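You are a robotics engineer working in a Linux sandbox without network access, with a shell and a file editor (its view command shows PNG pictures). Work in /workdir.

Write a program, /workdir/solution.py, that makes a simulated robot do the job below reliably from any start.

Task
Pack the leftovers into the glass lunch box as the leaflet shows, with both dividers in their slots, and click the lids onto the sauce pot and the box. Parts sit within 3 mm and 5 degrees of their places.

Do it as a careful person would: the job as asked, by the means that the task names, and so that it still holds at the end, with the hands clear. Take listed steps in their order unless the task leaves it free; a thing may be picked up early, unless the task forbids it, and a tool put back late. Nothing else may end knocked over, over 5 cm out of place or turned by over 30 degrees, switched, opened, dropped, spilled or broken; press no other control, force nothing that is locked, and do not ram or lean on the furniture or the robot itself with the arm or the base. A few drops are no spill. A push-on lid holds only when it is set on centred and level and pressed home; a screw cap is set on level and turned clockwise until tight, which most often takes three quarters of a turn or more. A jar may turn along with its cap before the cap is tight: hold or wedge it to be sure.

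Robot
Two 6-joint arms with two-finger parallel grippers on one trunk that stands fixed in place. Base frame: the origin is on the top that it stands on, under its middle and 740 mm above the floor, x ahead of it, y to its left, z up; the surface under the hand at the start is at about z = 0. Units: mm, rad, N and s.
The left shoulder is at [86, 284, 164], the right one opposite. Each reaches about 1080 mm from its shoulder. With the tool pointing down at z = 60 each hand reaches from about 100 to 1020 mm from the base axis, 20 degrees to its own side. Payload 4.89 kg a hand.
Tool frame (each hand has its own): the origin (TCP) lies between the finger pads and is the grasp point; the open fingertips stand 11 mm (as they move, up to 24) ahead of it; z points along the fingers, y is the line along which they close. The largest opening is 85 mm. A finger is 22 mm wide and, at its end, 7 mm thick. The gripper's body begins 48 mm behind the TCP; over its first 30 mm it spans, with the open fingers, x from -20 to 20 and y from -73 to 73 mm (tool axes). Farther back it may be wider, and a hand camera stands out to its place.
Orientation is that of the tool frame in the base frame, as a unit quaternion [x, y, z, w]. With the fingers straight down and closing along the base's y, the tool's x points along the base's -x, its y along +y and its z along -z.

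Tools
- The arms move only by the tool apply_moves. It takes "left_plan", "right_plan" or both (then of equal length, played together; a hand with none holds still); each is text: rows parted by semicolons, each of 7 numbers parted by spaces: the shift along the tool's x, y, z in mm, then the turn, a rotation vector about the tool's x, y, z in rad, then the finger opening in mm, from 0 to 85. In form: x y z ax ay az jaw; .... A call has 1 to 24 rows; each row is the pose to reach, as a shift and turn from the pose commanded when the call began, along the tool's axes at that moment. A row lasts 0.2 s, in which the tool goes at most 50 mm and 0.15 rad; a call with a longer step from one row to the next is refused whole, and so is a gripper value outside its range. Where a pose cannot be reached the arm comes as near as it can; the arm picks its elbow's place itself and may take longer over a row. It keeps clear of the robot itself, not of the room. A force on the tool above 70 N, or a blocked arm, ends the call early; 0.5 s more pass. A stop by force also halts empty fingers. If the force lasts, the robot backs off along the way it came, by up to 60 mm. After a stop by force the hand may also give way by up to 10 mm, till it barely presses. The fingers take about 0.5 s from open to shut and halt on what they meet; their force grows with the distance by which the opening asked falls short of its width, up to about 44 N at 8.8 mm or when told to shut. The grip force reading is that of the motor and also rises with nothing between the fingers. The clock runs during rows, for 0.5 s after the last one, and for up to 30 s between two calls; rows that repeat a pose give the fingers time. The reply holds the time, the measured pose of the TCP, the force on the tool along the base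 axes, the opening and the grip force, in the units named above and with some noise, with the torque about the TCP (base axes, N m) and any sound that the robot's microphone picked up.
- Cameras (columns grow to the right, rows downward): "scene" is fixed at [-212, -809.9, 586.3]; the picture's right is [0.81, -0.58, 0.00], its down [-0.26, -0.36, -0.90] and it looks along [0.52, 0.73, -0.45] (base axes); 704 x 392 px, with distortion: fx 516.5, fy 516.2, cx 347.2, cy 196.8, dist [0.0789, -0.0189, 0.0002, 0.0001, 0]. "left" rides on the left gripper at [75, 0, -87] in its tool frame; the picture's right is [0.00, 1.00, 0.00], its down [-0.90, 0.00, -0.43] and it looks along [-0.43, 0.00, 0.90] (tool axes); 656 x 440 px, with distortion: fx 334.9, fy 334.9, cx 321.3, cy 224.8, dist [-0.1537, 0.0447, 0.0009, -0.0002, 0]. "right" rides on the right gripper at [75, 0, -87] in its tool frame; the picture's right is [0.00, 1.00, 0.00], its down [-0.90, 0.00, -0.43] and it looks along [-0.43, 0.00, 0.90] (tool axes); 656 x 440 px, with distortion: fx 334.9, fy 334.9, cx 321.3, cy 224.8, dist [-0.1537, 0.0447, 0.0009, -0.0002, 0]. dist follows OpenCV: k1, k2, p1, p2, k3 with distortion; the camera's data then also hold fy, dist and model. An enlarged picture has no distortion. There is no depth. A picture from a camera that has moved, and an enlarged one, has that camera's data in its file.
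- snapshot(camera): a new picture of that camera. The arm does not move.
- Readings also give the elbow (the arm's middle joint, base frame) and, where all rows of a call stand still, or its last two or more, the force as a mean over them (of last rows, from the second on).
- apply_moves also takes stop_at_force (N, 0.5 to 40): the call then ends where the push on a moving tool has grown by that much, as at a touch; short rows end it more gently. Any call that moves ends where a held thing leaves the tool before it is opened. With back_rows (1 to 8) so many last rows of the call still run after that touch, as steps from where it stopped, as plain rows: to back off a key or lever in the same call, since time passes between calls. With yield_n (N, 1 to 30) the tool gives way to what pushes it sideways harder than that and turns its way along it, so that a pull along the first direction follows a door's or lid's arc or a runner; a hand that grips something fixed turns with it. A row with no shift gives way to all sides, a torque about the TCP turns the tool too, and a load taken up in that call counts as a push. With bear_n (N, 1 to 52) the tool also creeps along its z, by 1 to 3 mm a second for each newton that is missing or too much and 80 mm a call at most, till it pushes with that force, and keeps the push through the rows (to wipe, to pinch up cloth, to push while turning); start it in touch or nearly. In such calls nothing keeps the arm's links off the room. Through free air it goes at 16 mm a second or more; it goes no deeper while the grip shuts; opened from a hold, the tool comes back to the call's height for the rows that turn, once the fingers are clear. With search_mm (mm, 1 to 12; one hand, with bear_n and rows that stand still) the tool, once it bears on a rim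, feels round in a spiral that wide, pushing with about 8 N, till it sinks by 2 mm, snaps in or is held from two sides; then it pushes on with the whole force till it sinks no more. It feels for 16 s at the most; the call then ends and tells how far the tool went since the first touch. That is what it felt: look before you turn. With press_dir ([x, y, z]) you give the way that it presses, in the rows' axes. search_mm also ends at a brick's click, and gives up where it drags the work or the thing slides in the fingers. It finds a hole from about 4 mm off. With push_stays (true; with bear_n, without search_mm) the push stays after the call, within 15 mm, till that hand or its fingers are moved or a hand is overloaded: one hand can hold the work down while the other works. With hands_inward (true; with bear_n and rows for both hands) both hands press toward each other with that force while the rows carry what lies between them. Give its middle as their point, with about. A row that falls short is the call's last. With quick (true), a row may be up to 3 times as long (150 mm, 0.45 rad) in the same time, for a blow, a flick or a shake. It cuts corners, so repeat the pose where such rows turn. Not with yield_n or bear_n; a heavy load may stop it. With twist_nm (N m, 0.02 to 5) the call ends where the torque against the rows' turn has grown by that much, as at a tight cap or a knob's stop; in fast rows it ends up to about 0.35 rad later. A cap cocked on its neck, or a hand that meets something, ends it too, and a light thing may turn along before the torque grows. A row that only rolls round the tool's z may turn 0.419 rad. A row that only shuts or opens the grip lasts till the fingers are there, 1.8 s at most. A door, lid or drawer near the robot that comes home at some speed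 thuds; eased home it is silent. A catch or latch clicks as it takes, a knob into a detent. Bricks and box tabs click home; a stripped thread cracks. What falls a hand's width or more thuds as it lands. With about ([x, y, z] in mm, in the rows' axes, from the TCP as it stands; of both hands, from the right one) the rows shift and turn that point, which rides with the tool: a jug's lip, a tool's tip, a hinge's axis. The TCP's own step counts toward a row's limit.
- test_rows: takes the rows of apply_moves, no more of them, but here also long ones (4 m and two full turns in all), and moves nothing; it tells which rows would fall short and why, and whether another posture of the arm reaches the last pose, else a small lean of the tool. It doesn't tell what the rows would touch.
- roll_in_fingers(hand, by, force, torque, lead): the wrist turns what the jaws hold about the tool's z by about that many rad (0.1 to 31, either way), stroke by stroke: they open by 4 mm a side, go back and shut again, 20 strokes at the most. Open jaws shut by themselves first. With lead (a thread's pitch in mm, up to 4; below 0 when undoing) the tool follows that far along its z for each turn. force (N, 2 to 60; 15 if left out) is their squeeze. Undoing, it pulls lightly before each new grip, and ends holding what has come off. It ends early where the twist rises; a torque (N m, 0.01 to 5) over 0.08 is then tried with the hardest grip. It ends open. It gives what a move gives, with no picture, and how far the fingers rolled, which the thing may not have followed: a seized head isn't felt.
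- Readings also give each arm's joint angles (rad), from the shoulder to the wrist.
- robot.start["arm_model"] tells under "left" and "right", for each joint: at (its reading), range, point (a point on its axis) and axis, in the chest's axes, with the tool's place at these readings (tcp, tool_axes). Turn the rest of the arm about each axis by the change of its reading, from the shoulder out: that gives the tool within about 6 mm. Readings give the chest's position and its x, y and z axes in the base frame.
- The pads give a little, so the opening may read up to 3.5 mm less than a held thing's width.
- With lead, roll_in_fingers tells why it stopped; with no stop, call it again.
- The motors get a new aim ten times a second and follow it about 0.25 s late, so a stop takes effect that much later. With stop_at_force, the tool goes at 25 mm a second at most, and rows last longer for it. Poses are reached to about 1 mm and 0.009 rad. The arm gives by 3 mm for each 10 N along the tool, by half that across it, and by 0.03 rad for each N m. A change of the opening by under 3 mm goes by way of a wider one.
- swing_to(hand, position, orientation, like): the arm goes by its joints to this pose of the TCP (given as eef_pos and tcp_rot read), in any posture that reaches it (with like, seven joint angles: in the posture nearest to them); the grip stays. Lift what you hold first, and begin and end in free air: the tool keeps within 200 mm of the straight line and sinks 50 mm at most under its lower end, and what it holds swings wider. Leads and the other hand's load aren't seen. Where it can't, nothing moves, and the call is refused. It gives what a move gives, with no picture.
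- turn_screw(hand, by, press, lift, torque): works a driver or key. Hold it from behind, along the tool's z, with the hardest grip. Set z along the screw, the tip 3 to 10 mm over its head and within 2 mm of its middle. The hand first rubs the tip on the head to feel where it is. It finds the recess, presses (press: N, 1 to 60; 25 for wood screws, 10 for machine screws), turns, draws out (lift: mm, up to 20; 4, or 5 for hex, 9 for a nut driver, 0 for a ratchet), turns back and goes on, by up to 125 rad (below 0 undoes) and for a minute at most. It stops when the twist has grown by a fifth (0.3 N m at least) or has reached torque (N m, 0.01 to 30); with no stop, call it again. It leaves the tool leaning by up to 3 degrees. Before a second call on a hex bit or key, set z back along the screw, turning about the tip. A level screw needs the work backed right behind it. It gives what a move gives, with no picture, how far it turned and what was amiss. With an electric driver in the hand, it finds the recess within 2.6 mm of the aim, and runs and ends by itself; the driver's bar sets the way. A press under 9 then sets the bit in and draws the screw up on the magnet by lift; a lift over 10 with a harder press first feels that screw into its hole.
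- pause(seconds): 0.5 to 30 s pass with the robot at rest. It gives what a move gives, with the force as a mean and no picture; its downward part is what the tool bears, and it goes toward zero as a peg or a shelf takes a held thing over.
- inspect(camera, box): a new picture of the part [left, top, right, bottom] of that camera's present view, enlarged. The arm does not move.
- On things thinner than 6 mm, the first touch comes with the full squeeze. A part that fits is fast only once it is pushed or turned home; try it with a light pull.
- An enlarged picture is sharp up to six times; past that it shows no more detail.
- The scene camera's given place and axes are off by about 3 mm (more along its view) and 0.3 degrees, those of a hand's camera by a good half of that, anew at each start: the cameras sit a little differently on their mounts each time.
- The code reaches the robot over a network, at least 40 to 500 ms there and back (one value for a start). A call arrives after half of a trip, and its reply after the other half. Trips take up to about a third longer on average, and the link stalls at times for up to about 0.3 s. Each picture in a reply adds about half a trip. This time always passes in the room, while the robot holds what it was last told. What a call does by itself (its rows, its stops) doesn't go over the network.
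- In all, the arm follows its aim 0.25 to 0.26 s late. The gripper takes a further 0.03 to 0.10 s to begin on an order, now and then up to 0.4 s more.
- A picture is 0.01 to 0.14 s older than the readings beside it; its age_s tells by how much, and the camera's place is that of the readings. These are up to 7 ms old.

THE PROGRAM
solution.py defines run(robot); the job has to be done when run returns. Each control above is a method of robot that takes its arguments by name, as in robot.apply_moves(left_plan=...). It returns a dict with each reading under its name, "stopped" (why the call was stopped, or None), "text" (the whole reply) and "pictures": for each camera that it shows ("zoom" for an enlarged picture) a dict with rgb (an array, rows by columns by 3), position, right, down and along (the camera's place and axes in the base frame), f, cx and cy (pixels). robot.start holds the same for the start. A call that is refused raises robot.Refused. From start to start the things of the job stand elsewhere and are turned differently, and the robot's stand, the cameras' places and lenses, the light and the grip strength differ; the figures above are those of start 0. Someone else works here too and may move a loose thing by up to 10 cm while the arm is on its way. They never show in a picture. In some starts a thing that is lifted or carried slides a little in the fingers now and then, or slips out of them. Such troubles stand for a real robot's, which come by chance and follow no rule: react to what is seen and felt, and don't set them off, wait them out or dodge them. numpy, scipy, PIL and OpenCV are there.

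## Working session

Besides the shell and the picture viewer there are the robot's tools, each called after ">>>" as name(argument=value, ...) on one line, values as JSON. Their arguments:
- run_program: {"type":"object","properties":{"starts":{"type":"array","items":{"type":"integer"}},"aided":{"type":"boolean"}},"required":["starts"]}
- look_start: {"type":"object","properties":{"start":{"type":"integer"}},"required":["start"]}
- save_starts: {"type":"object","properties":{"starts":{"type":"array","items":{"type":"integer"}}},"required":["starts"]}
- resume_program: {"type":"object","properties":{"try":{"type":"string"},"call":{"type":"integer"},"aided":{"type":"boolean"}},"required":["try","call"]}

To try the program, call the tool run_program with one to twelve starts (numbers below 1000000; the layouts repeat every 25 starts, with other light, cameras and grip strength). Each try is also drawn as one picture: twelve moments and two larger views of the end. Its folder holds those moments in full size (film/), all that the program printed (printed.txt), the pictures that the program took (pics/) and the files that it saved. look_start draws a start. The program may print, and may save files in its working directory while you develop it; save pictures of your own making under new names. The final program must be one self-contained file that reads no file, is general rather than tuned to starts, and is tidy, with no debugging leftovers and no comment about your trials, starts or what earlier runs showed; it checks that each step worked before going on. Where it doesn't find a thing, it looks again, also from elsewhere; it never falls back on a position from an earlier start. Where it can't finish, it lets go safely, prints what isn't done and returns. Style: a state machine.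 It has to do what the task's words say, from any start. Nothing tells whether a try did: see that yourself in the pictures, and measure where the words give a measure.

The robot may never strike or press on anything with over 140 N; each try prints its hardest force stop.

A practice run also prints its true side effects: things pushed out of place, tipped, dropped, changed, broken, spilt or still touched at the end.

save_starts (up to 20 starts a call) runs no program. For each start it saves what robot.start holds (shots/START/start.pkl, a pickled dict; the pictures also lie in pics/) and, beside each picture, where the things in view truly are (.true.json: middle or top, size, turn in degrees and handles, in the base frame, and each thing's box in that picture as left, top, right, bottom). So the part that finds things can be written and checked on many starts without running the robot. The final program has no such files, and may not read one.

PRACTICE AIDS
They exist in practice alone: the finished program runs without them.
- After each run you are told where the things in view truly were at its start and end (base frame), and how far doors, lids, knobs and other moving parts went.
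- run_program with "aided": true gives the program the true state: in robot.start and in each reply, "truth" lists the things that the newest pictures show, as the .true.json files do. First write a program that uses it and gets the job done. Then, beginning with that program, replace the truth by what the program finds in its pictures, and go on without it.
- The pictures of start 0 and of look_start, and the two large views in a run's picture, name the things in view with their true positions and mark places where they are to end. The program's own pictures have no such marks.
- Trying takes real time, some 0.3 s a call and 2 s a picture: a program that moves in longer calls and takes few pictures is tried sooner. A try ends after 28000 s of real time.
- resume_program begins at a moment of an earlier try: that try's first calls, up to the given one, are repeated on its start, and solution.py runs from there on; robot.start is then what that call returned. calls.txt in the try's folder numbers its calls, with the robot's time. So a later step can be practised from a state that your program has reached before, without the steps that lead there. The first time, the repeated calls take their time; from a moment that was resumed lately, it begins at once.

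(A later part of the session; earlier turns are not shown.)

View /workdir/pics/a.png

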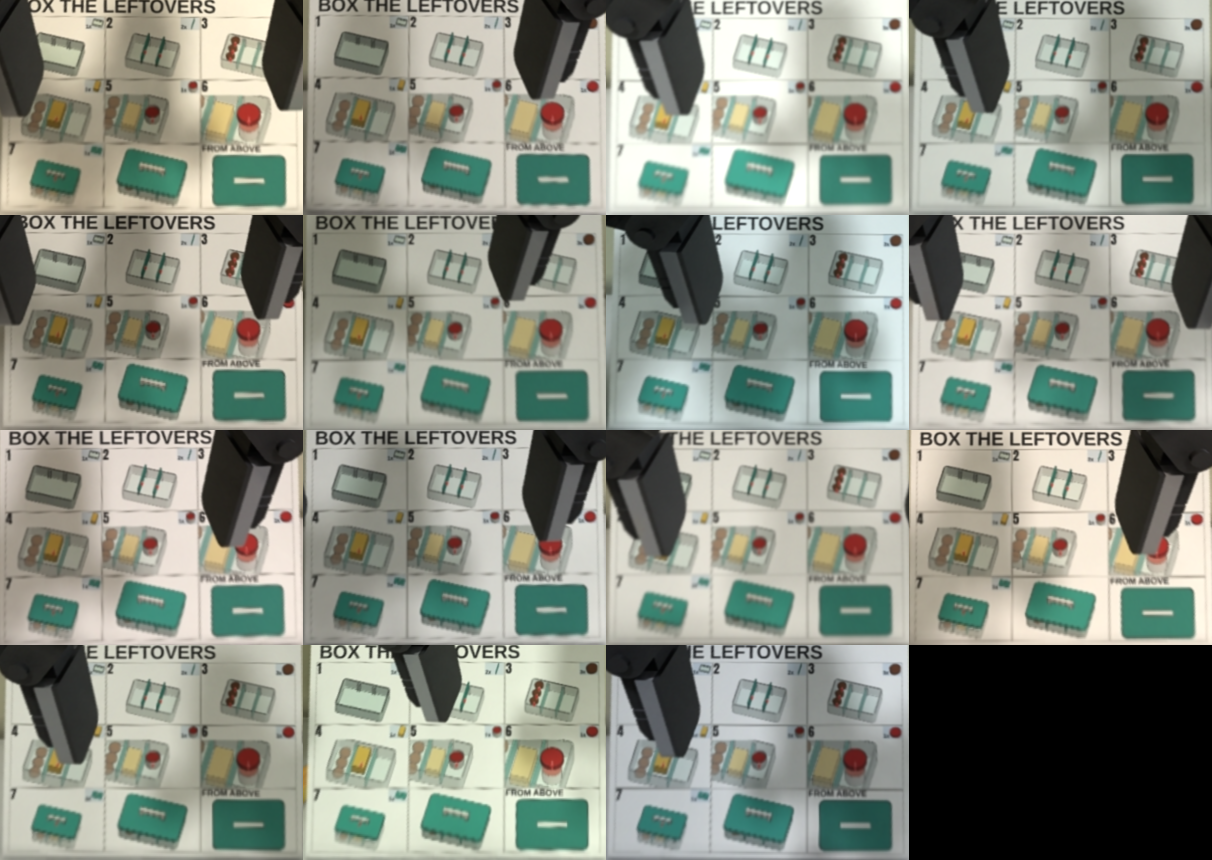

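```bash
cd /workdir; wc -l src/*.py; cat src/5_job.py
```

```text
   319 src/1_geometry.py
   379 src/2_vision.py
   283 src/3_motion.py
   399 src/4_scene.py
   569 src/5_job.py
    78 src/debug.py
  2027 total
# ---------------------------------------------------------------------------------------------- the state machine

SURVEY_POSTS = [(340, 300, 0.5), (400, 80, 0.5), (400, 80, 0), (400, 300, 0)]
FURTHER_POSTS = [(300, 140, 0.75), (520, 300, 0.3)]
SURVEY_HEIGHT = 430
MOST_STEPS, MOST_SETBACKS, MOST_CORRECTIONS, MOST_REGRIPS = 200, 10, 6, 4


class State(enum.Enum):
    SURVEY = enum.auto()
    CALIBRATE = enum.auto()
    CHOOSE = enum.auto()
    STUDY = enum.auto()
    PICK = enum.auto()
    SET_ASIDE = enum.auto()
    HAND_OVER = enum.auto()
    CARRY = enum.auto()
    SET_IN = enum.auto()
    CLICK = enum.auto()
    CHECK = enum.auto()
    NUDGE = enum.auto()
    ADJUST = enum.auto()
    REVIEW = enum.auto()
    RECOVER = enum.auto()
    FINISH = enum.auto()
    END = enum.auto()


class Job:
    """Each state is the method of its name, which returns the next state. Trouble leads to RECOVER."""

    def __init__(self, robot):
        self.robot, self.rig, self.scene = robot, Rig(robot), Scene()
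        self.arm = self.rig.arms[0]
        self.part = self.origin = self.landing = self.lost_at = None
        self.overview, self.calibrated, self.reviewed = [], False, False
        self.setbacks, self.tries_with_grip, self.dice = [], 0, np.random.default_rng(0)
        DBG['job'] = self  #D

    def run(self):
        state, steps = State.SURVEY, itertools.count()
        while state is not State.END:
            if len(self.setbacks) > MOST_SETBACKS or next(steps) > MOST_STEPS:
                state = State.FINISH
            log('STATE', state.name, self.part and self.part.kind.name, self.rig.reading['clock'])  #D
            try:
                state = getattr(self, state.name.lower())()
            except (Trouble, self.robot.Refused) as trouble:
                log('TROUBLE', trouble)  #D
                self.setbacks.append((self.part, str(trouble)))
                state = State.RECOVER

    # -- states

    def survey(self):
        """Looks over the whole table with both hands, and from further places if something is missing."""
        scene, self.overview = self.scene, []
        for arm in self.rig.arms:
            if not scene.walls:
                arm.slide(raised(arm.tool, max(0, 360 - arm.tool[2, 3])), 40)
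                arm.travel(shift(400, arm.side * 300, SURVEY_HEIGHT) @ pointing_down(0), STAND, 85)
        for posts in (SURVEY_POSTS, FURTHER_POSTS):
            for arm in (self.arm, self.arm.other):
                for x, y, pitch in posts:
                    arm.travel(shift(x, arm.side * y, SURVEY_HEIGHT) @ pointing_down(0, pitch), scene.obstacles(), 85)
                    self.overview.append(arm.look())
                if not self.calibrated and posts is SURVEY_POSTS:
                    arm.eye.balance(self.overview[-len(posts):])
            scene.survey(self.overview)
            missing = [thing for thing in (scene.leaflet, scene.box, *scene.parts) if thing.pose is None]
            if scene.box.pose is not None:
                for arm in self.rig.arms:
                    arm.post = watch_post(scene, arm)
            if not missing:
                return State.CHOOSE if self.calibrated else State.CALIBRATE
        if self.lost_at is not None and [thing.kind for thing in missing] == [self.part.kind]:
            missing[0].pose, self.part.pose = self.part.pose, None
            return State.STUDY
        self.suspect_fall(missing[0].kind)
        raise Trouble(f"the {missing[0].kind.name} is not to be seen")

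    def calibrate(self):
        """Looks at the box from several sides with each hand to learn how the cameras sit."""
        scene, views = self.scene, []
        for arm in self.rig.arms:
            views += self.look_round(arm, viewpoints(arm, scene.box.pose, 250, scene.obstacles(), 20 * DEG), 3)
        solids = scene.solids(scene.box)
        scene.box.pose = calibrate([arm.eye for arm in self.rig.arms], scene.box.pose, views + self.overview, solids)
        log('  eyes', [(untwist(a.eye.offset) * [1, 1, 1, 1e3, 1e3, 1e3]).round(1) for a in self.rig.arms])  #D
        for view in views:
            pose, agreement = refine(BOX, scene.box.pose, [view], (5, 5, 0, 0, 0, 0.1), solids, reach=5)
            if not agreement or agreement < AGREEMENT or apart(pose, scene.box.pose) > 1.5:
                raise Trouble("the views of the box disagree")
        scene.survey(self.overview)
        self.calibrated = True
        return State.CHOOSE

    def choose(self):
        """Takes up the leaflet's next step."""
        self.part = next((part for part in self.scene.parts if not part.packed), None)
        if self.part is None:
            return State.FINISH
        if self.part is self.scene.box_lid and not self.reviewed:
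            return State.REVIEW
        if self.part.kind is MEATBALL or self.part.kind is DIVIDER and self.setbacks:
            self.choose_among_alike()
        if self.part.fallen:
            return State.STUDY
        return State.PICK if self.part.seat is None else State.CHECK

    def study(self):
        """Looks at a fallen part from all sides, or round the spot where it was lost, to see how it lies."""
        part, scene = self.part, self.scene
        spot, distance, reach = (level(self.lost_at, 20), 330, 300) if part.pose is None else (part.pose, 240, 70)
        spot = frame(spot[:3, 3])
        for farther, angle in ((0, 33), (70, 42), (160, 42)):
            arm, posts = max(((arm, viewpoints(arm, spot, distance + farther, scene.obstacles(), angle * DEG))
                              for arm in self.rig.arms), key=lambda choice: len(choice[1]))
            if len(posts) > 5:
                break
        views = self.look_round(arm, posts, 5)
        if not scene.examine(part, views, spot, reach):
            raise Trouble(f"it is not clear how the {part.kind.name} lies")
        if apart(part.pose, spot) > 70 or reach > 70:
            return State.STUDY
        return State.PICK if part.seat is None else State.CHECK

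    def pick(self):
        """Grips the part, looking again on the way down in case it has been moved."""
        part, scene = self.part, self.scene
        grasp = self.plan_grasp()
        arm, hold = grasp.arm, grasp.hold
        log('  grasp', arm.name, 'cost %.0f/%.0f' % (grasp.cost, hold.cost), 'open', hold.opening, 'tilt %.0f' % (180 - tilt(hold.tool) / DEG))  #D
        part.pose = planned = part.pose @ grasp.twin
        self.work_with(arm)
        arm.travel(self.lookout(backed(part.pose @ hold.tool, HOVER)), scene.obstacles(), hold.opening)
        self.sight(part, 5)
        if apart(part.pose, planned) > 6:
            return State.PICK
        planned, close = part.pose, backed(part.pose @ hold.tool, 60 if scene.stands_on(scene.box, part.pose) else 38)
        arm.slide(close)
        self.sight(part, 1.5)
        if apart(part.pose, planned) > 3:
            return State.PICK
        arm.settle(part.pose @ inverse(planned) @ close)
        if arm.feel(part.pose @ hold.tool) and apart(arm.tool, part.pose @ hold.tool) > 3:
            raise Trouble(f"the fingers met something beside the {part.kind.name}")
        arm.settle(part.pose @ hold.tool, 0.8)
        if part.kind is DIVIDER and hold.width > 10 and arm.feel(raised(arm.tool, -7), 0.7, 2):
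            arm.slide(raised(arm.tool, fingertip(hold.width) - fingertip(hold.opening) + 0.6))
        self.grip(arm, part, hold.width, 7 if part.kind in (MEATBALL, CORNBREAD) else 9.5)
        self.origin, part.seat, part.fallen = part.pose, None, False
        self.lift(arm)
        return State.CARRY

    def carry(self):
        """Brings the part over its place and measures there how it is held and where the box is."""
        arm, part, scene = self.arm, self.part, self.scene
        self.landing, cost = landing(scene, arm, part, arm.grip, arm.width)
        if not np.isfinite(cost):
            return State.SET_ASIDE
        arm.travel(self.over_landing(CARRY_HEIGHT), scene.obstacles(part))
        close = arm.look()
        if part is not scene.box_lid and scene.track(scene.box, [close], (1, 1, 0, 0, 0, 0.01), 6) is False:
            raise Trouble("the box is not where it was")
        if not arm.holding():
            raise Trouble(f"the {part.kind.name} is no longer in the fingers")
        if part.kind is not MEATBALL and self.measure_grip([close, self.side_view()]) > 3:
            return State.CARRY
        self.landing, cost = landing(scene, arm, part, arm.grip, arm.width)
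        log('  landing', (self.landing[:3, 3] - part.place[:3, 3]).round(1), round(heading(self.landing[:3, 0]) / DEG), round(tilt(self.landing) / DEG), round(cost, 1))  #D
        if not np.isfinite(cost):
            return State.SET_ASIDE
        if length(untwist(inverse(arm.tool) @ self.over_landing(CARRY_HEIGHT))[3:]) > 0.3:
            arm.travel(self.over_landing(CARRY_HEIGHT), scene.obstacles(part))
        arm.settle(self.over_landing(BOX_RIM + 5))
        return State.SET_IN

    def set_in(self):
        """Lowers the part into its place by feel."""
        arm, part = self.arm, self.part
        goal = self.scene.box.pose @ self.landing @ inverse(arm.grip)
        lid, guided = part.kind in (POT_LID, BOX_LID), part.kind in (DIVIDER, BOX_LID)
        if part.kind is DIVIDER:
            self.thread_divider()
            goal = raised(arm.tool, goal[2, 3] - arm.tool[2, 3])
        near = raised(goal, 6 if lid else 3)
        if not arm.feel(near, force=9 if guided else 4):
            if not guided:
                arm.settle(near)
            if part.kind is MEATBALL:
                arm.feel(raised(goal, part.place[2, 3] - self.landing[2, 3] - 1.5), 0.7, 2)
            else:
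                arm.feel(raised(goal, -8), 1, 10 if part.kind is DIVIDER else 3)
                if arm.tool[2, 3] < goal[2, 3] - 4.2:
                    raise Trouble(f"the {part.kind.name} found nothing to rest on")
        log('  touch at', (arm.tool[:3, 3] - goal[:3, 3]).round(1))  #D
        if arm.tool[2, 3] > goal[2, 3] + (7.5 if part.kind in (MEATBALL, BOX_LID) else 4.5):
            raise Trouble(f"the {part.kind.name} met something on its way in")
        if lid:
            return State.CLICK
        self.release(arm)
        return State.CHECK

    def click(self):
        """Presses a lid home: with the fingers that hold it, and if that fails, with their tips."""
        arm, part = self.arm, self.part
        force, travel = (20, 9) if part.kind is POT_LID else (36, 24)
        self.rig.sounds = ""
        arm.feel(raised(arm.tool, -travel), 1.2, force)
        self.ease_off(arm)
        self.release(arm)
        part.pose = self.scene.box.pose @ self.landing
        if "snap" not in self.rig.sounds:
            top = raised(part.pose, part.kind.rest + fingertip(0)) @ pointing_down(0)
            arm.slide(raised(top, 12), jaw=0)
            arm.settle(raised(top, 12))
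            arm.feel(raised(top, -14), 1.5, force + 4)
            arm.slide(raised(top, 50))
        part.clicked = "snap" in self.rig.sounds
        return State.CHECK

    def check(self):
        """Looks at how the part sits, and decides whether to correct that."""
        part = self.part
        self.inspect([part])
        distance, angle = part.error()
        loose = part.kind in (POT_LID, BOX_LID) and not part.clicked
        fair = not loose and distance < (2.6 if part.kind is DIVIDER else 2.1) and angle < 4 * DEG
        part.fallen, part.corrections = False, part.corrections + 1
        if part.corrections <= MOST_CORRECTIONS:
            if distance > 1.5 and outward_push(self.scene, self.arm, part):
                return State.NUDGE
            if not fair and not loose and adjustment(self.scene, self.arm, part):
                return State.ADJUST
            if not fair and not part.clicked and grasps(self.scene, self.rig.arms, part, np.zeros):
                return State.PICK
        part.packed = not loose and distance < 6 and angle < 8 * DEG
        return State.CHOOSE if part.packed else State.FINISH

    def nudge(self):
        """Pushes an outer meatball to its place, where the fingers have no room to hold it."""
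        arm, (start, end) = self.arm, outward_push(self.scene, self.arm, self.part)
        self.reach_in(start, 0)
        arm.feel(end, 1.5, 8)
        log('  pushed to', (inverse(end) @ arm.tool)[:3, 3].round(1))  #D
        clear = frame(end[:3, 3] + 4.5 * unit(start[:3, 3] - end[:3, 3]), end[:3, :3])
        arm.send(np.concatenate([straight(arm.tool, clear, 2), [clear], straight(clear, raised(clear, 55), 15)]))
        self.part.pose = frame((end - start)[:3, 3] * (1 - 3 / apart(start, end))) @ self.part.pose
        return State.CHECK

    def adjust(self):
        """Takes the part lightly where it sits and shifts it within its bay."""
        arm, (hold, start, end) = self.arm, adjustment(self.scene, self.arm, self.part)
        log('  NOTE adjust', hold.opening, hold.cost, (inverse(self.scene.box.pose) @ start)[:3, 3].round(1), round(heading((inverse(self.scene.box.pose) @ start)[:3, 0]) / DEG))  #D
        self.reach_in(start, hold.opening)
        self.grip(arm, self.part, hold.width, 5.5)
        arm.feel(raised(end, 0.5), 2, 8)
        arm.settle(raised(end, 0.5))
        self.release(arm)
        return State.CHECK

    def review(self):
        """Checks once more what is packed: before the lid hides it, and when it may be in another part's way."""
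        scene = self.scene
        self.reviewed = self.part is scene.box_lid
        for group in (scene.meatballs, [scene.cornbread, scene.pot_lid if scene.pot_lid.clicked else scene.pot]):
            packed = [part for part in group if part.packed]
            if packed:
                self.inspect(packed)
            for part in packed:
                distance, angle = part.error()
                part.packed = distance < 2.7 and angle < 4 * DEG
        return State.CHOOSE

    def set_aside(self):
        """Stands the part on a clear spot, from where it can be picked up better."""
        self.part.regrips += 1
        if self.part.regrips > MOST_REGRIPS:
            return State.FINISH
        spot = free_spot(self.scene, self.arm)
        if spot is None:
            return State.HAND_OVER
        self.put_down(self.arm, spot)
        return State.REVIEW if self.part.regrips > 1 else State.PICK

    def hand_over(self):
        """Passes the part to the other hand, which takes it so that it can hold it upright."""
        giver, taker, part, scene = self.arm, self.arm.other, self.part, self.scene
        for pose, grasp in meetings(scene, giver)[:8]:
            tool = pose @ inverse(giver.grip)
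            if giver.route(tool, scene.obstacles(part) + taker.solids()) and giver.can_reach(tool[None]):
                break
        else:
            return State.FINISH
        log('  NOTE meet', pose[:3, 3], round(grasp.cost), grasp.hold.cost, round(180 - tilt(tool) / DEG))  #D
        giver.grip = giver.grip @ grasp.twin
        giver.travel(tool, scene.obstacles(part))
        taker.travel(backed(part.pose @ grasp.hold.tool, HOVER), scene.obstacles(), grasp.hold.opening)
        self.measure_grip([giver.look(), taker.look()])
        goal = part.pose @ grasp.hold.tool
        taker.slide(backed(goal, 40))
        try:
            if taker.feel(goal) and apart(taker.tool, goal) > 4:
                raise Trouble(f"the {taker.name} hand did not get to the {part.kind.name}")
            self.grip(taker, part, grasp.hold.width, 9.5)
        except Trouble:
            taker.slide(backed(goal, HOVER))
            raise
        giver.load = self.origin = None
        giver.set_jaw(min(giver.width + 14, 85))
        giver.slide(backed(giver.tool, HOVER))
        self.work_with(taker)
        return State.CARRY

    def recover(self):
        """Backs away from the trouble, and starts the step again from what is then seen and felt."""
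        for arm in self.rig.arms:
            if arm.load and not arm.holding():
                self.suspect_fall(arm.load.kind)
                self.lost_at, arm.load.pose, arm.load = arm.load.pose, None, None
            if arm.tool[2, 3] < 120:
                arm.slide(raised(arm.tool, 130 - arm.tool[2, 3]), 12)
        if not self.arm.load:
            return State.SURVEY
        self.work_with(self.arm)
        self.scene.locate(self.scene.box, [arm.look() for arm in self.rig.arms])
        self.tries_with_grip += 1
        return State.SET_ASIDE if self.tries_with_grip > 1 and self.part.kind is not DIVIDER else State.CARRY

    def finish(self):
        """Lets go, takes the hands away and says what is not done."""
        for arm in self.rig.arms:
            try:
                if arm.load:
                    self.let_go(arm)
                if self.calibrated:
                    self.park(arm)
            except (Trouble, self.robot.Refused) as trouble:
                print(f"The {arm.name} hand could not be taken away: {trouble}")
        undone = [part.kind.name for part in self.scene.parts if not part.packed]
        if undone:
            print("Not done:", ", ".join(undone) + ".", *(f"Last trouble: {why}." for _, why in self.setbacks[-1:]))
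        for part in self.scene.parts:
            if part.packed and part.error()[0] > 3:
                print(f"Not done well: a {part.kind.name} sits {part.error()[0]:.1f} mm from its place.")
        print('setbacks', len(self.setbacks))  #D
        return State.END

    # -- steps that several states share

    def park(self, arm):
        if not arm.watching:
            arm.travel(arm.post, self.scene.obstacles(arm.other.load), 85)
            arm.watching = True

    def work_with(self, arm):
        self.arm = arm
        self.park(arm.other)

    def suspect_fall(self, kind):
        for part in self.scene.parts:
            part.fallen |= part.kind is kind and not part.packed

    def look_round(self, arm, tools, count):
        """Pictures from so many of the viewpoints, spread as evenly as they allow."""
        if len(tools) < 3:
            raise Trouble("there is no room to look round")
        self.work_with(arm)
        rolls, views = arm.posture(tools)[0][:, 5], []
        for share in (np.arange(count) + 0.5) / count:
            arm.travel(tools[np.argsort(rolls)[int(share * len(tools))]], self.scene.obstacles(), 85)
            views.append(arm.look())
        return views

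    def choose_among_alike(self):
        """Takes first one that is in the box, else the hardest to get at, since the last needs the best grip."""
        scene, part = self.scene, self.part
        alike = [each for each in scene.parts if each.kind is part.kind and not each.packed]

        def urgency(each):
            if scene.stands_on(scene.box, each.pose):
                return 1000 - apart(each.pose, scene.box.pose @ part.place)
            return next((grasp.cost for grasp in grasps(scene, self.rig.arms, each, np.zeros, False)), 0)

        best = max(alike, key=urgency)
        part.pose, part.seat, best.pose, best.seat = best.pose, best.seat, part.pose, part.seat
        for other in alike[1:]:
            mirrored = np.allclose(other.place[1, 3], -part.place[1, 3])
            nearer = apart(part.pose, scene.box.pose @ other.place) < apart(part.pose, scene.box.pose @ part.place)
            if mirrored and nearer and scene.stands_on(scene.box, part.pose):
                part.place, other.place = other.place, part.place

    def lookout(self, tool):
        """A pose near the given one from which to see the part: not edge on, if it is a divider."""
        tools = tool @ frame([(0, y, 0) for y in (60, -60, 0)])
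        clear = self.arm.free_room(tools, self.scene.obstacles() + self.arm.other.solids()) > 20
        return tools[clear.argmax()] if self.part.kind is DIVIDER and clear.any() else tool

    def reach_in(self, tool, jaw):
        arm = self.arm
        arm.travel(raised(tool, 55), self.scene.obstacles(), jaw)
        arm.set_jaw(jaw)
        arm.settle(raised(tool, 55))
        if arm.feel(tool) and apart(arm.tool, tool) > 2.5:
            raise Trouble(f"the fingers met something beside the {self.part.kind.name}")
        arm.settle(tool)

    def plan_grasp(self):
        part = self.part
        failures = sum(failed is part for failed, _ in self.setbacks)
        for grasp in grasps(self.scene, self.rig.arms, part, lambda count: self.dice.uniform(0, 12 * failures, count)):
            tool = part.pose @ grasp.twin @ grasp.hold.tool
            self.work_with(grasp.arm)
            if grasp.arm.can_reach(np.stack([backed(tool, HOVER), tool, raised(tool, CARRY_HEIGHT)])):
                return grasp
        raise Trouble(f"no hand can get at the {part.kind.name}")

    def sight(self, part, spread):
        """Measures where the part is with the working hand's camera, from a second place if the first won't do."""
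        arm = self.arm
        seen = self.scene.track(part, [arm.look()], np.multiply(spread, (1, 1, 0, 0, 0, 0.02)))
        if seen is False or seen is None and not part.fallen:
            arm.slide(raised(arm.tool @ shift(x=-35), 25))
            if not self.scene.track(part, [arm.look()], reach=14):
                raise Trouble(f"the {part.kind.name} is not where it was")

    def grip(self, arm, part, width, squeeze):
        arm.set_jaw(max(0, width - squeeze))
        arm.width = width
        if not arm.holding():
            arm.set_jaw(min(arm.gap + 8, 85))
            raise Trouble(f"the fingers missed the {part.kind.name}")
        arm.load, arm.grip = part, inverse(arm.tool) @ part.pose
        arm.grip[1, 3] = self.tries_with_grip = 0

    def side_view(self):
        """The idle hand's picture of the box and the part, trued up by the box, whose place is known better."""
        box = self.scene.box
        view = self.arm.other.look(np.concatenate([mapped(each.pose, each.kind.hulls[0]) for each in (box, self.part)]))
        seen, agreement = refine(BOX, box.pose, [view], (5, 5, 0, 0, 0, 0), self.scene.solids(box))
        if agreement is not None and (agreement < AGREEMENT or apart(seen, box.pose) > 7):
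            raise Trouble("the box is not where it was")
        view.mount = box.pose @ inverse(seen) @ view.mount
        return view

    def measure_grip(self, views):
        """Sees how the part sits in the fingers, from the holding hand's view and the other's, which is less exact.

        Returns how far it has slid.
        """
        arm, part = self.arm, self.part
        doubt = (0.6, 0.5, 0.8, 0.004, 0.007, 0.004 * (not part.kind.is_round))
        views[1].slack, axes, fits = 0.8, arm.tool[:3, :3], []
        tips = arm.tool @ shift(z=fingertip(arm.gap) - 5)
        for (axis, swing), slide in itertools.product(zip("yyyxx", (0, 0.15, -0.15, 0.2, -0.2)), (0, 8, 16)):
            guess = tips @ turn(axis, swing) @ inverse(tips) @ raised(part.pose, -slide)
            fits.append(refine(part.kind, guess, views, np.multiply(doubt, 5 if fits else 1), self.scene.solids(part),
                               axes))
            if (fits[-1][1] or 0) > 0.88:
                break
        pose, agreement = max(fits, key=lambda fit: (fit[1] or 0) + 0.06 * (fit is fits[0]))
        log_fit('held', part.kind, pose, agreement)  #D
        log_fit('prior', part.kind, part.pose, agreement)  #D
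        if not agreement or agreement < AGREEMENT:
            raise Trouble(f"the {part.kind.name} is not seen in the fingers")
        slid = length(mapped(pose - part.pose, part.kind.hulls[0])).max()
        if slid > 3: log('  SLID', (untwist(inverse(arm.tool) @ pose @ inverse(arm.grip) @ frame(arm.grip[:3, 3])) - [*arm.grip[:3, 3], 0, 0, 0]).round(3))  #D
        part.pose, arm.grip = pose, inverse(arm.tool) @ pose
        return slid

    def thread_divider(self):
        """Gets the divider's ends in past the rim, which leaves them a millimetre each."""
        arm, start = self.arm, self.arm.tool
        for offset in (0, 1.3, -1.3, 2.6, -2.6, 3.9, -3.9):
            above = frame(offset * self.scene.box.pose[:3, 1]) @ start
            arm.settle(above)
            if not arm.feel(raised(above, -12), 2):
                return
            log('  RIM', offset)  #D
        raise Trouble("the divider does not go in past the rim")

    def over_landing(self, height):
        """The tool pose that holds the part over its landing, with its underside at that height."""
        pose = self.scene.box.pose @ self.landing
        return raised(pose, height + self.part.kind.rest - pose[2, 3]) @ inverse(self.arm.grip)

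    def lift(self, arm):
        """Lifts the load to the carrying height, first drawing it away from an arm's foot if it is that close."""
        part = arm.load
        for each in self.rig.arms:
            outline = np.concatenate([solid.skin(12) for solid in part.solids()])
            nearest = min((outline - each.base) * (1, 1, 0), key=length)
            if length(nearest) < FOOT_RADIUS + 8:
                arm.slide(raised(arm.tool, 5))
                arm.slide(frame(unit(nearest) * (FOOT_RADIUS + 10) - nearest) @ arm.tool, 8)
        arm.slide(raised(arm.tool, 25), 8)
        arm.slide(raised(arm.tool, max(0, CARRY_HEIGHT - part.kind.underside(part.pose))))

    @staticmethod
    def ease_off(arm):
        """Lets the arm's spring relax, so that the fingers don't jump as they open."""
        if arm.force[2] > 6:
            arm.slide(raised(arm.tool, 0.3 * (arm.force[2] - 3)), 3)

    def release(self, arm):
        part, arm.load = arm.load, None
        self.ease_off(arm)
        arm.set_jaw(max(arm.gap + 3.2, 36.5) if part.kind is MEATBALL else min(arm.width + 8, 85))
        part.seat = inverse(self.scene.box.pose) @ part.pose
        arm.slide(raised(arm.tool, 50), 10)

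    def put_down(self, arm, pose):
        part, tool = arm.load, pose @ inverse(arm.grip)
        arm.travel(raised(tool, CARRY_HEIGHT), self.scene.obstacles(part))
        if not arm.feel(raised(tool, 6)):
            arm.feel(raised(tool, -10), 1, 3)
        self.release(arm)
        part.pose, part.seat = pose, None

    def let_go(self, arm):
        """Sets the load down where it came from, or failing that, on what is below it."""
        with contextlib.suppress(Trouble):
            if self.origin is not None:
                self.put_down(arm, self.origin)
        if arm.load:
            arm.feel(raised(arm.tool, -3 - arm.load.kind.underside(arm.load.pose)), 3, 3)
            self.release(arm)

    def inspect(self, parts):
        """Looks down into the box and measures how the parts sit in it."""
        arm, scene = self.arm, self.scene
        target = frame(np.mean([part.pose[:3, 3] for part in parts], 0), scene.box.pose[:3, :3])
        whole = scene.box_lid in parts
        tools = viewpoints(arm, target, 240 if whole else 205, scene.obstacles(), (20 if whole else 11) * DEG)
        if not len(tools):
            raise Trouble("there is no room to look into the box")
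        toward_box = np.sum(tools[:, :3, 0] * (scene.box.pose[:3, 3] - target[:3, 3]), -1)
        cost = np.abs(arm.posture(tools)[0][:, 5] - arm.roll(arm.tool)) + toward_box / 60
        for tool in tools[np.argsort(cost)[::6][:3]]:
            arm.travel(tool, scene.obstacles(), 85)
            views, poses = [arm.look()], [part.pose for part in parts]
            if whole:
                found = scene.track(scene.box_lid, views, (4, 4, 3, 0.02, 0.02, 0.06), 8)
                pose = scene.box_lid.pose
                if scene.box_lid.clicked:
                    twins = level(pose, BOX.rest) @ BOX.twins
                    scene.put(scene.box, max(twins, key=lambda twin: twin[:3, 0] @ scene.box.pose[:3, 0]))
                scene.box_lid.pose = pose
            else:
                found = scene.track(scene.box, views, (2, 2, 0, 0, 0, 0.03))
                for part, pose in zip(parts, poses):
                    part.pose = level(pose, (scene.box.pose @ part.place)[2, 3])
                    found = found and scene.track(part, views, (4, 4, 0, 0, 0, 0.06), 8)
            for part in parts:
                part.seat = inverse(scene.box.pose) @ part.pose
                if part.kind is DIVIDER:
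                    part.seat[1, 3] = np.clip(part.seat[1, 3], -1, 1)
                log_seat(part, scene.box)  #D
            if found:
                return
        for part in parts:
            part.packed, part.fallen = False, True
        raise Trouble(f"the {parts[0].kind.name} is not seen in its place")


def run(robot):
    robot = Spy(robot)  #D
    Job(robot).run()
```

```bash
cd /workdir; cat src/1_geometry.py
```

```text
"""Packs the leftovers into the glass lunch box as the leaflet shows, and clicks both lids on.

Lengths are in mm, angles in rad, forces in N. A pose is a 4 x 4 matrix, in the base frame unless said otherwise.
"""
import collections
import contextlib
import enum
import functools
import itertools
import re

import cv2
import numpy as np
from scipy import ndimage
from scipy.optimize import least_squares
from scipy.spatial import ConvexHull
from scipy.spatial.transform import Rotation

DEG = np.pi / 180


class Trouble(Exception):
    """A step did not go as planned."""


# ---------------------------------------------------------------------------------------------- frames

def frame(position=(0, 0, 0), axes=np.eye(3)):
    position, axes = np.asarray(position, float), np.asarray(axes, float)
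    pose = np.zeros(np.broadcast_shapes(position.shape[:-1], axes.shape[:-2]) + (4, 4))
    pose[..., :3, :3], pose[..., :3, 3], pose[..., 3, 3] = axes, position, 1
    return pose


def shift(x=0, y=0, z=0):
    return frame((x, y, z))


def turn(axis, angle):
    return frame(axes=Rotation.from_euler(axis, angle).as_matrix())


def twist(change):
    """The pose made of a shift and a rotation vector."""
    return frame(change[..., :3], Rotation.from_rotvec(change[..., 3:]).as_matrix())


def untwist(pose):
    return np.concatenate([pose[..., :3, 3], Rotation.from_matrix(pose[..., :3, :3]).as_rotvec()], -1)


def inverse(pose):
    return np.linalg.inv(pose)


def mapped(pose, points):
    """Points carried by one pose or by each of a stack of poses."""
    return np.asarray(points, float) @ np.swapaxes(pose[..., :3, :3], -1, -2) + pose[..., None, :3, 3]


def displaced(pose, change, axes=np.eye(3)):
    """The pose shifted, and turned about its own origin, along the given axes."""
    spin = Rotation.from_rotvec(change[..., 3:] @ axes.T).as_matrix()
    return frame(pose[..., :3, 3] + change[..., :3] @ axes.T, spin @ pose[..., :3, :3])


def length(vectors):
    return np.sqrt(np.sum(np.square(vectors), axis=-1))


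def unit(vectors):
    return vectors / np.maximum(length(vectors), 1e-9)[..., None]


def apart(first, second):
    return length(first[..., :3, 3] - second[..., :3, 3])


def heading(vector):
    return np.arctan2(vector[..., 1], vector[..., 0])


def tilt(pose):
    return np.arccos(np.clip(pose[2, 2], -1, 1))


def level(pose, height):
    """The pose set upright at the given height."""
    return shift(*pose[:2, 3], height) @ turn("z", heading(pose[:3, 1]) - 90 * DEG)


def pointing_down(yaw, pitch=0):
    """Tool axes: at yaw 0 the camera is on the robot's side of the hand; pitch leans the fingers toward it."""
    return turn("z", yaw) @ turn("y", np.pi + pitch)


class Solid:
    """A block with rounded upright edges, given by its pose and half sizes."""

    def __init__(self, pose, half, rounding=0):
        self.pose, self.half, self.rounding = pose, np.asarray(half, float), rounding

    @classmethod
    def spanning(cls, x, y, z, rounding=0):
        ends = np.array([x, y, z], float)
        return cls(frame(ends.mean(1)), np.ptp(ends, axis=1) / 2, rounding)

    @classmethod
    def bar(cls, start, end, half_x, half_y, rounding=0):
        start, end = np.asarray(start, float), np.asarray(end, float)
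        along = unit(end - start)
        across = unit(np.cross(along, (1, 1e-3, 0)))
        axes = np.column_stack([np.cross(across, along), across, along])
        return cls(frame((start + end) / 2, axes), (half_x, half_y, length(end - start) / 2), rounding)

    def carried(self, pose):
        return type(self)(pose @ self.pose, self.half, self.rounding)

    def local(self, points):
        return (points - self.pose[:3, 3]) @ self.pose[:3, :3]

    def distance(self, points):
        """Signed distance of the points from the surface."""
        beyond = np.abs(self.local(points)) - self.half
        flat = beyond[..., :2] + self.rounding
        side = length(np.maximum(flat, 0)) + np.minimum(flat.max(-1), 0) - self.rounding
        end = beyond[..., 2]
        return np.hypot(np.maximum(side, 0), np.maximum(end, 0)) + np.minimum(np.maximum(side, end), 0)

    def hides(self, eye, points, margin):
        """Whether the block lies between the eye and each point."""
        start = self.local(eye)
        way = self.local(points) - start + 1e-9
        first, second = (-self.half - margin - start) / way, (self.half + margin - start) / way
        enter, leave = np.minimum(first, second).max(-1), np.maximum(first, second).min(-1)
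        return (enter < leave) & (enter < 1) & (enter > 0)

    def skin(self, spacing, edges_only=False):
        """Points on the surface."""
        ticks = [np.linspace(-half, half, int(np.ceil(2 * half / spacing)) + 1) for half in self.half]
        points = np.array(list(itertools.product(*ticks)))
        points = points[np.isclose(np.abs(points), self.half).sum(1) > edges_only]
        core = np.clip(points[:, :2], self.rounding - self.half[:2], self.half[:2] - self.rounding)
        out = points[:, :2] - core
        points[:, :2] = core + unit(out) * np.minimum(length(out), self.rounding)[:, None]
        return mapped(self.pose, points)


class Sphere(Solid):
    """A ball whose radius is the rounding."""

    def distance(self, points):
        return length(points - self.pose[:3, 3]) - self.rounding

    def hides(self, eye, points, margin):
        share = np.clip((points - eye) @ (self.pose[:3, 3] - eye) / length(points - eye) ** 2, 0, 1)
        return self.distance(eye + share[:, None] * (points - eye)) < margin + 1


# ---------------------------------------------------------------------------------------------- things

class Colour(enum.IntEnum):
    PLAIN, OTHER, GLASS, TEAL, RED, YELLOW, BROWN, WOOD = range(8)


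def rings(*levels):
    """Corner points of level rounded rectangles, each given as half length, half width, corner radius, height."""
    points = []
    for half_x, half_y, radius, z in levels:
        for quarter, signs in enumerate([(1, 1), (-1, 1), (-1, -1), (1, -1)]):
            middle = np.multiply(signs, (half_x - radius, half_y - radius))
            for angle in (quarter + np.linspace(0, 1, 9 if radius > 5 else 4)) * np.pi / 2:
                points.append([*(middle + radius * np.array([np.cos(angle), np.sin(angle)])), z])
    return np.array(points)[np.unique(np.round(points, 3), axis=0, return_index=True)[1]]


def discs(*levels):
    return rings(*[(radius, radius, radius, z) for radius, z in levels])


def slab(half_x, half_y, radius, heights, bevels):
    """Corner points of a block with rounded edges; heights and bevels are those of its bottom and top."""
    steps = [(bevel * (1 - np.cos(angle)), height + way * bevel * (1 - np.sin(angle)))
             for height, bevel, way in zip(heights, bevels, (1, -1)) for angle in np.linspace(0, np.pi / 2, 4)]
    return rings(*[(half_x - inset, half_y - inset, radius - inset, z) for inset, z in steps])


class Kind:
    """Looks and bulk of a sort of thing, in a frame at its middle.

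    hulls are its coloured convex parts, seen only through the window if it has one; solids are what it fills;
    rest is the height of its middle over what it stands on; twins are the turns that leave it unchanged, and
    a round kind is also unchanged by any turn about its z axis.
    """

    def __init__(self, name, colour, hulls, solids, rest, twins=(), is_round=False, window=None):
        self.name, self.colour, self.hulls, self.solids, self.rest = name, colour, hulls, solids, rest
        self.is_round, self.window = is_round, window
        self.twins = turn("z", np.arange(0, 360, 10) * DEG) if is_round else np.stack([np.eye(4), *twins])
        self.radius = max(length(solid.skin(50)[:, :2]).max() for solid in solids)

    def underside(self, pose):
        return min(solid.carried(pose).skin(12)[:, 2].min() for solid in self.solids)

    def in_sight(self, poses, eye):
        """For each pose, which of the patches the window lets an eye see."""
        if self.window is None:
            return True
        points = self.patches[0]
        rays = mapped(inverse(poses), [eye]) - points
        crossings = points + rays * (self.window[0, 2] - points[:, 2:]) / np.maximum(rays[..., 2:], 1e-6)
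        return length(crossings[..., :2]) < self.window[:, 0].max()

    def patches(self):
        """Evenly spread points on the coloured surface, and their normals scaled by the area they stand for."""
        shells = [ConvexHull(hull) for hull in self.hulls]
        corners = np.concatenate([shell.points[shell.simplices] for shell in shells])
        normals = np.concatenate([shell.equations[:, :3] for shell in shells])
        areas = length(np.cross(corners[:, 1] - corners[:, 0], corners[:, 2] - corners[:, 0])) / 2
        dice = np.random.default_rng(0)
        faces = dice.choice(len(areas), 4000, p=areas / areas.sum())
        points = np.einsum("nk,nkd->nd", dice.dirichlet(np.ones(3), len(faces)), corners[faces])
        features = np.hstack([points, normals[faces] * self.radius / 4])
        chosen, gaps, owner = [], np.full(len(faces), np.inf), np.zeros(len(faces), int)
        for index in range(160):
            chosen.append(gaps.argmax())
            new_gaps = length(features - features[chosen[-1]])
            owner[new_gaps < gaps], gaps = index, np.minimum(gaps, new_gaps)
        middles = np.array([points[owner == index].mean(0) for index in range(len(chosen))])
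        return middles, normals[faces[chosen]] * (np.bincount(owner) * areas.sum() / len(faces))[:, None]


HALF_TURNS = [turn(axis, np.pi) for axis in "zxy"]
STANCES = [np.eye(4), turn("y", 90 * DEG)]
SHEET = shift(x=-96) @ turn("y", -62 * DEG)
BOX_FLOOR, BOX_RIM, PLATE_WELL, RACK_SLOT = 6, 60, 5, 24

BOX = Kind("lunch box", Colour.GLASS, [slab(96, 64, 12, (-30, 30), (5, 1.8))],
           [Solid.spanning((-92, 92), (-60, 60), (-30, -24))]
           + [Solid.spanning((92 * s, 96 * s), (-60, 60), (-30, 30)) for s in (1, -1)]
           + [Solid.spanning((-92, 92), (60 * s, 64 * s), (-30, 30)) for s in (1, -1)],
           30, HALF_TURNS[:1])
BOX_LID = Kind("box lid", Colour.TEAL, [slab(100, 68, 15.5, (-20.5, -6.5), (3, 2.3))],
               [Solid.spanning((-100, 100), (-68, 68), (-20.5, -6.5), 15),
                Solid.spanning((-42, 42), (-7, 7), (-6.5, 20.5))], 20.5, HALF_TURNS[:1])
DIVIDER = Kind("divider", Colour.TEAL, [slab(2, 58.8, 1.2, (-24.5, 24.5), (1.2, 1.2))],
               [Solid(np.eye(4), (2, 59, 24.5))], 24.5, HALF_TURNS)
CORNBREAD = Kind("cornbread", Colour.YELLOW, [slab(20, 38, 4, (-17, 17), (4, 4))],
                 [Solid(np.eye(4), (20, 38, 17))], 17, HALF_TURNS)
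MEATBALL = Kind("meatball", Colour.BROWN,
                [discs(*[(16.5 * np.cos(a), 15.7 * np.sin(a)) for a in np.linspace(-80, 80, 9) * DEG])],
                [Sphere(np.eye(4), (16.8, 16.8, 16), 16.8)], 16, is_round=True)
POT = Kind("sauce pot", Colour.RED, [discs((20.3, 12), (20.3, 12.2))], [Solid(np.eye(4), (22, 22, 18), 22)], 18,
           is_round=True, window=discs((20.2, 18.2)))
POT_LID = Kind("pot lid", Colour.RED, [slab(25, 25, 25, (-5.5, 5.5), (0.8, 0.8))],
               [Solid(np.eye(4), (25, 25, 5.5), 25)], 5.5, is_round=True)
BLOCK = Kind("drying block", Colour.WOOD, [rings((45, 35, 2, -12), (45, 35, 2, -6), (33, 35, 2, 10))],
             [Solid.spanning((-45, 45), (-35, 35), (-12, -6))]
             + [Solid.spanning((15 * s, 33 * s), (-35, 35), (-6, 12)) for s in (1, -1)], 12, HALF_TURNS[:1])
FULL_BLOCK = Kind("drying block with both dividers", Colour.TEAL,
                  [DIVIDER.hulls[0] + (RACK_SLOT * s, 0, 18.5) for s in (1, -1)], BLOCK.solids, 12)
PLATE = Kind("plate", Colour.PLAIN, [],
             [Solid.spanning((-90, 90), (-90, 90), (-9.5, -4.5), 90)]
             + [rim.carried(turn("z", angle)) for angle in np.arange(0, 360, 18) * DEG
                for rim in (Solid(shift(100.5), (4.5, 16, 9.5)),
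                            Solid(shift(92, 0, 0.5) @ turn("y", -45 * DEG), (10, 15, 3.5)))], 9.5)
LEAFLET = Kind("leaflet", Colour.TEAL,
               [mapped(SHEET @ shift(up, left), rings((high, wide, 4, 0), (high, wide, 4, 0.2)))
                for up, left, high, wide in [(50, 135, 22, 32), (59, 0, 29, 44), (48, -136, 35, 50)]],
               [Solid(SHEET @ shift(150, 0, -2), (152, 212, 3)),
                Solid.bar((45, 0, 265), (96, 0, 0), 3, 212)], 0)


class Thing:
    """One thing on the table, with its pose as last seen, or None. If it has fallen it may lie any way up."""

    def __init__(self, kind):
        self.kind, self.pose = kind, None
        self.fallen = False

    def solids(self):
        return [] if self.pose is None else [solid.carried(self.pose) for solid in self.kind.solids]


# ---------------------------------------------------------------------------------------------- the hand's shape

CAMERA = shift(75, 0, -87) @ turn("y", -0.443) @ turn("z", 90 * DEG)


def fingertip(gap):
    """How far the fingertips stand ahead of the TCP."""
    return np.interp(gap, (15, 34, 50, 76, 85), (23.8, 22.7, 20.3, 14, 10.7))


def finger_solids(gap):
    tip, inner = fingertip(gap), gap / 2
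    knee = (0, np.interp(gap, (0, 85), (55, 63)), np.interp(gap, (0, 85), (-62, -86)))
    finger = [Solid.spanning((-11, 11), (inner, inner + 7), (tip - 38, tip)),
              Solid.spanning((-7, 7), (inner + 7, inner + 13), (tip - 38, tip - 6.5)),
              Solid.spanning((-7, 7), (inner + 7, inner + 22), (tip - 45, tip - 40)),
              Solid.bar((0, inner + 24, tip - 45), knee, 13, 7),
              Solid.bar((0, inner + 8, tip - 42), (0, 13, -77), 19.5, 6)]
    return finger + [solid.carried(HALF_TURNS[0]) for solid in finger]


def hand_solids(gap):
    return finger_solids(gap) + [Solid.spanning((-38, 38), (-42, 42), (-142, -66), 25),
                                 Solid.spanning((-62, -30), (-20, 20), (-142, -95)),
                                 Solid.spanning((35, 105), (-25, 25), (-125, -80))]


@functools.lru_cache(maxsize=None)
def hand_skin(gap, fine=False):
    """Points on the hand; if fine, they lie so close along the fingers' edges that no wall fits between them."""
    edges = [solid.skin(2, edges_only=True) for solid in finger_solids(gap) if fine]
    return np.concatenate([solid.skin(16) for solid in hand_solids(gap)] + edges)
```

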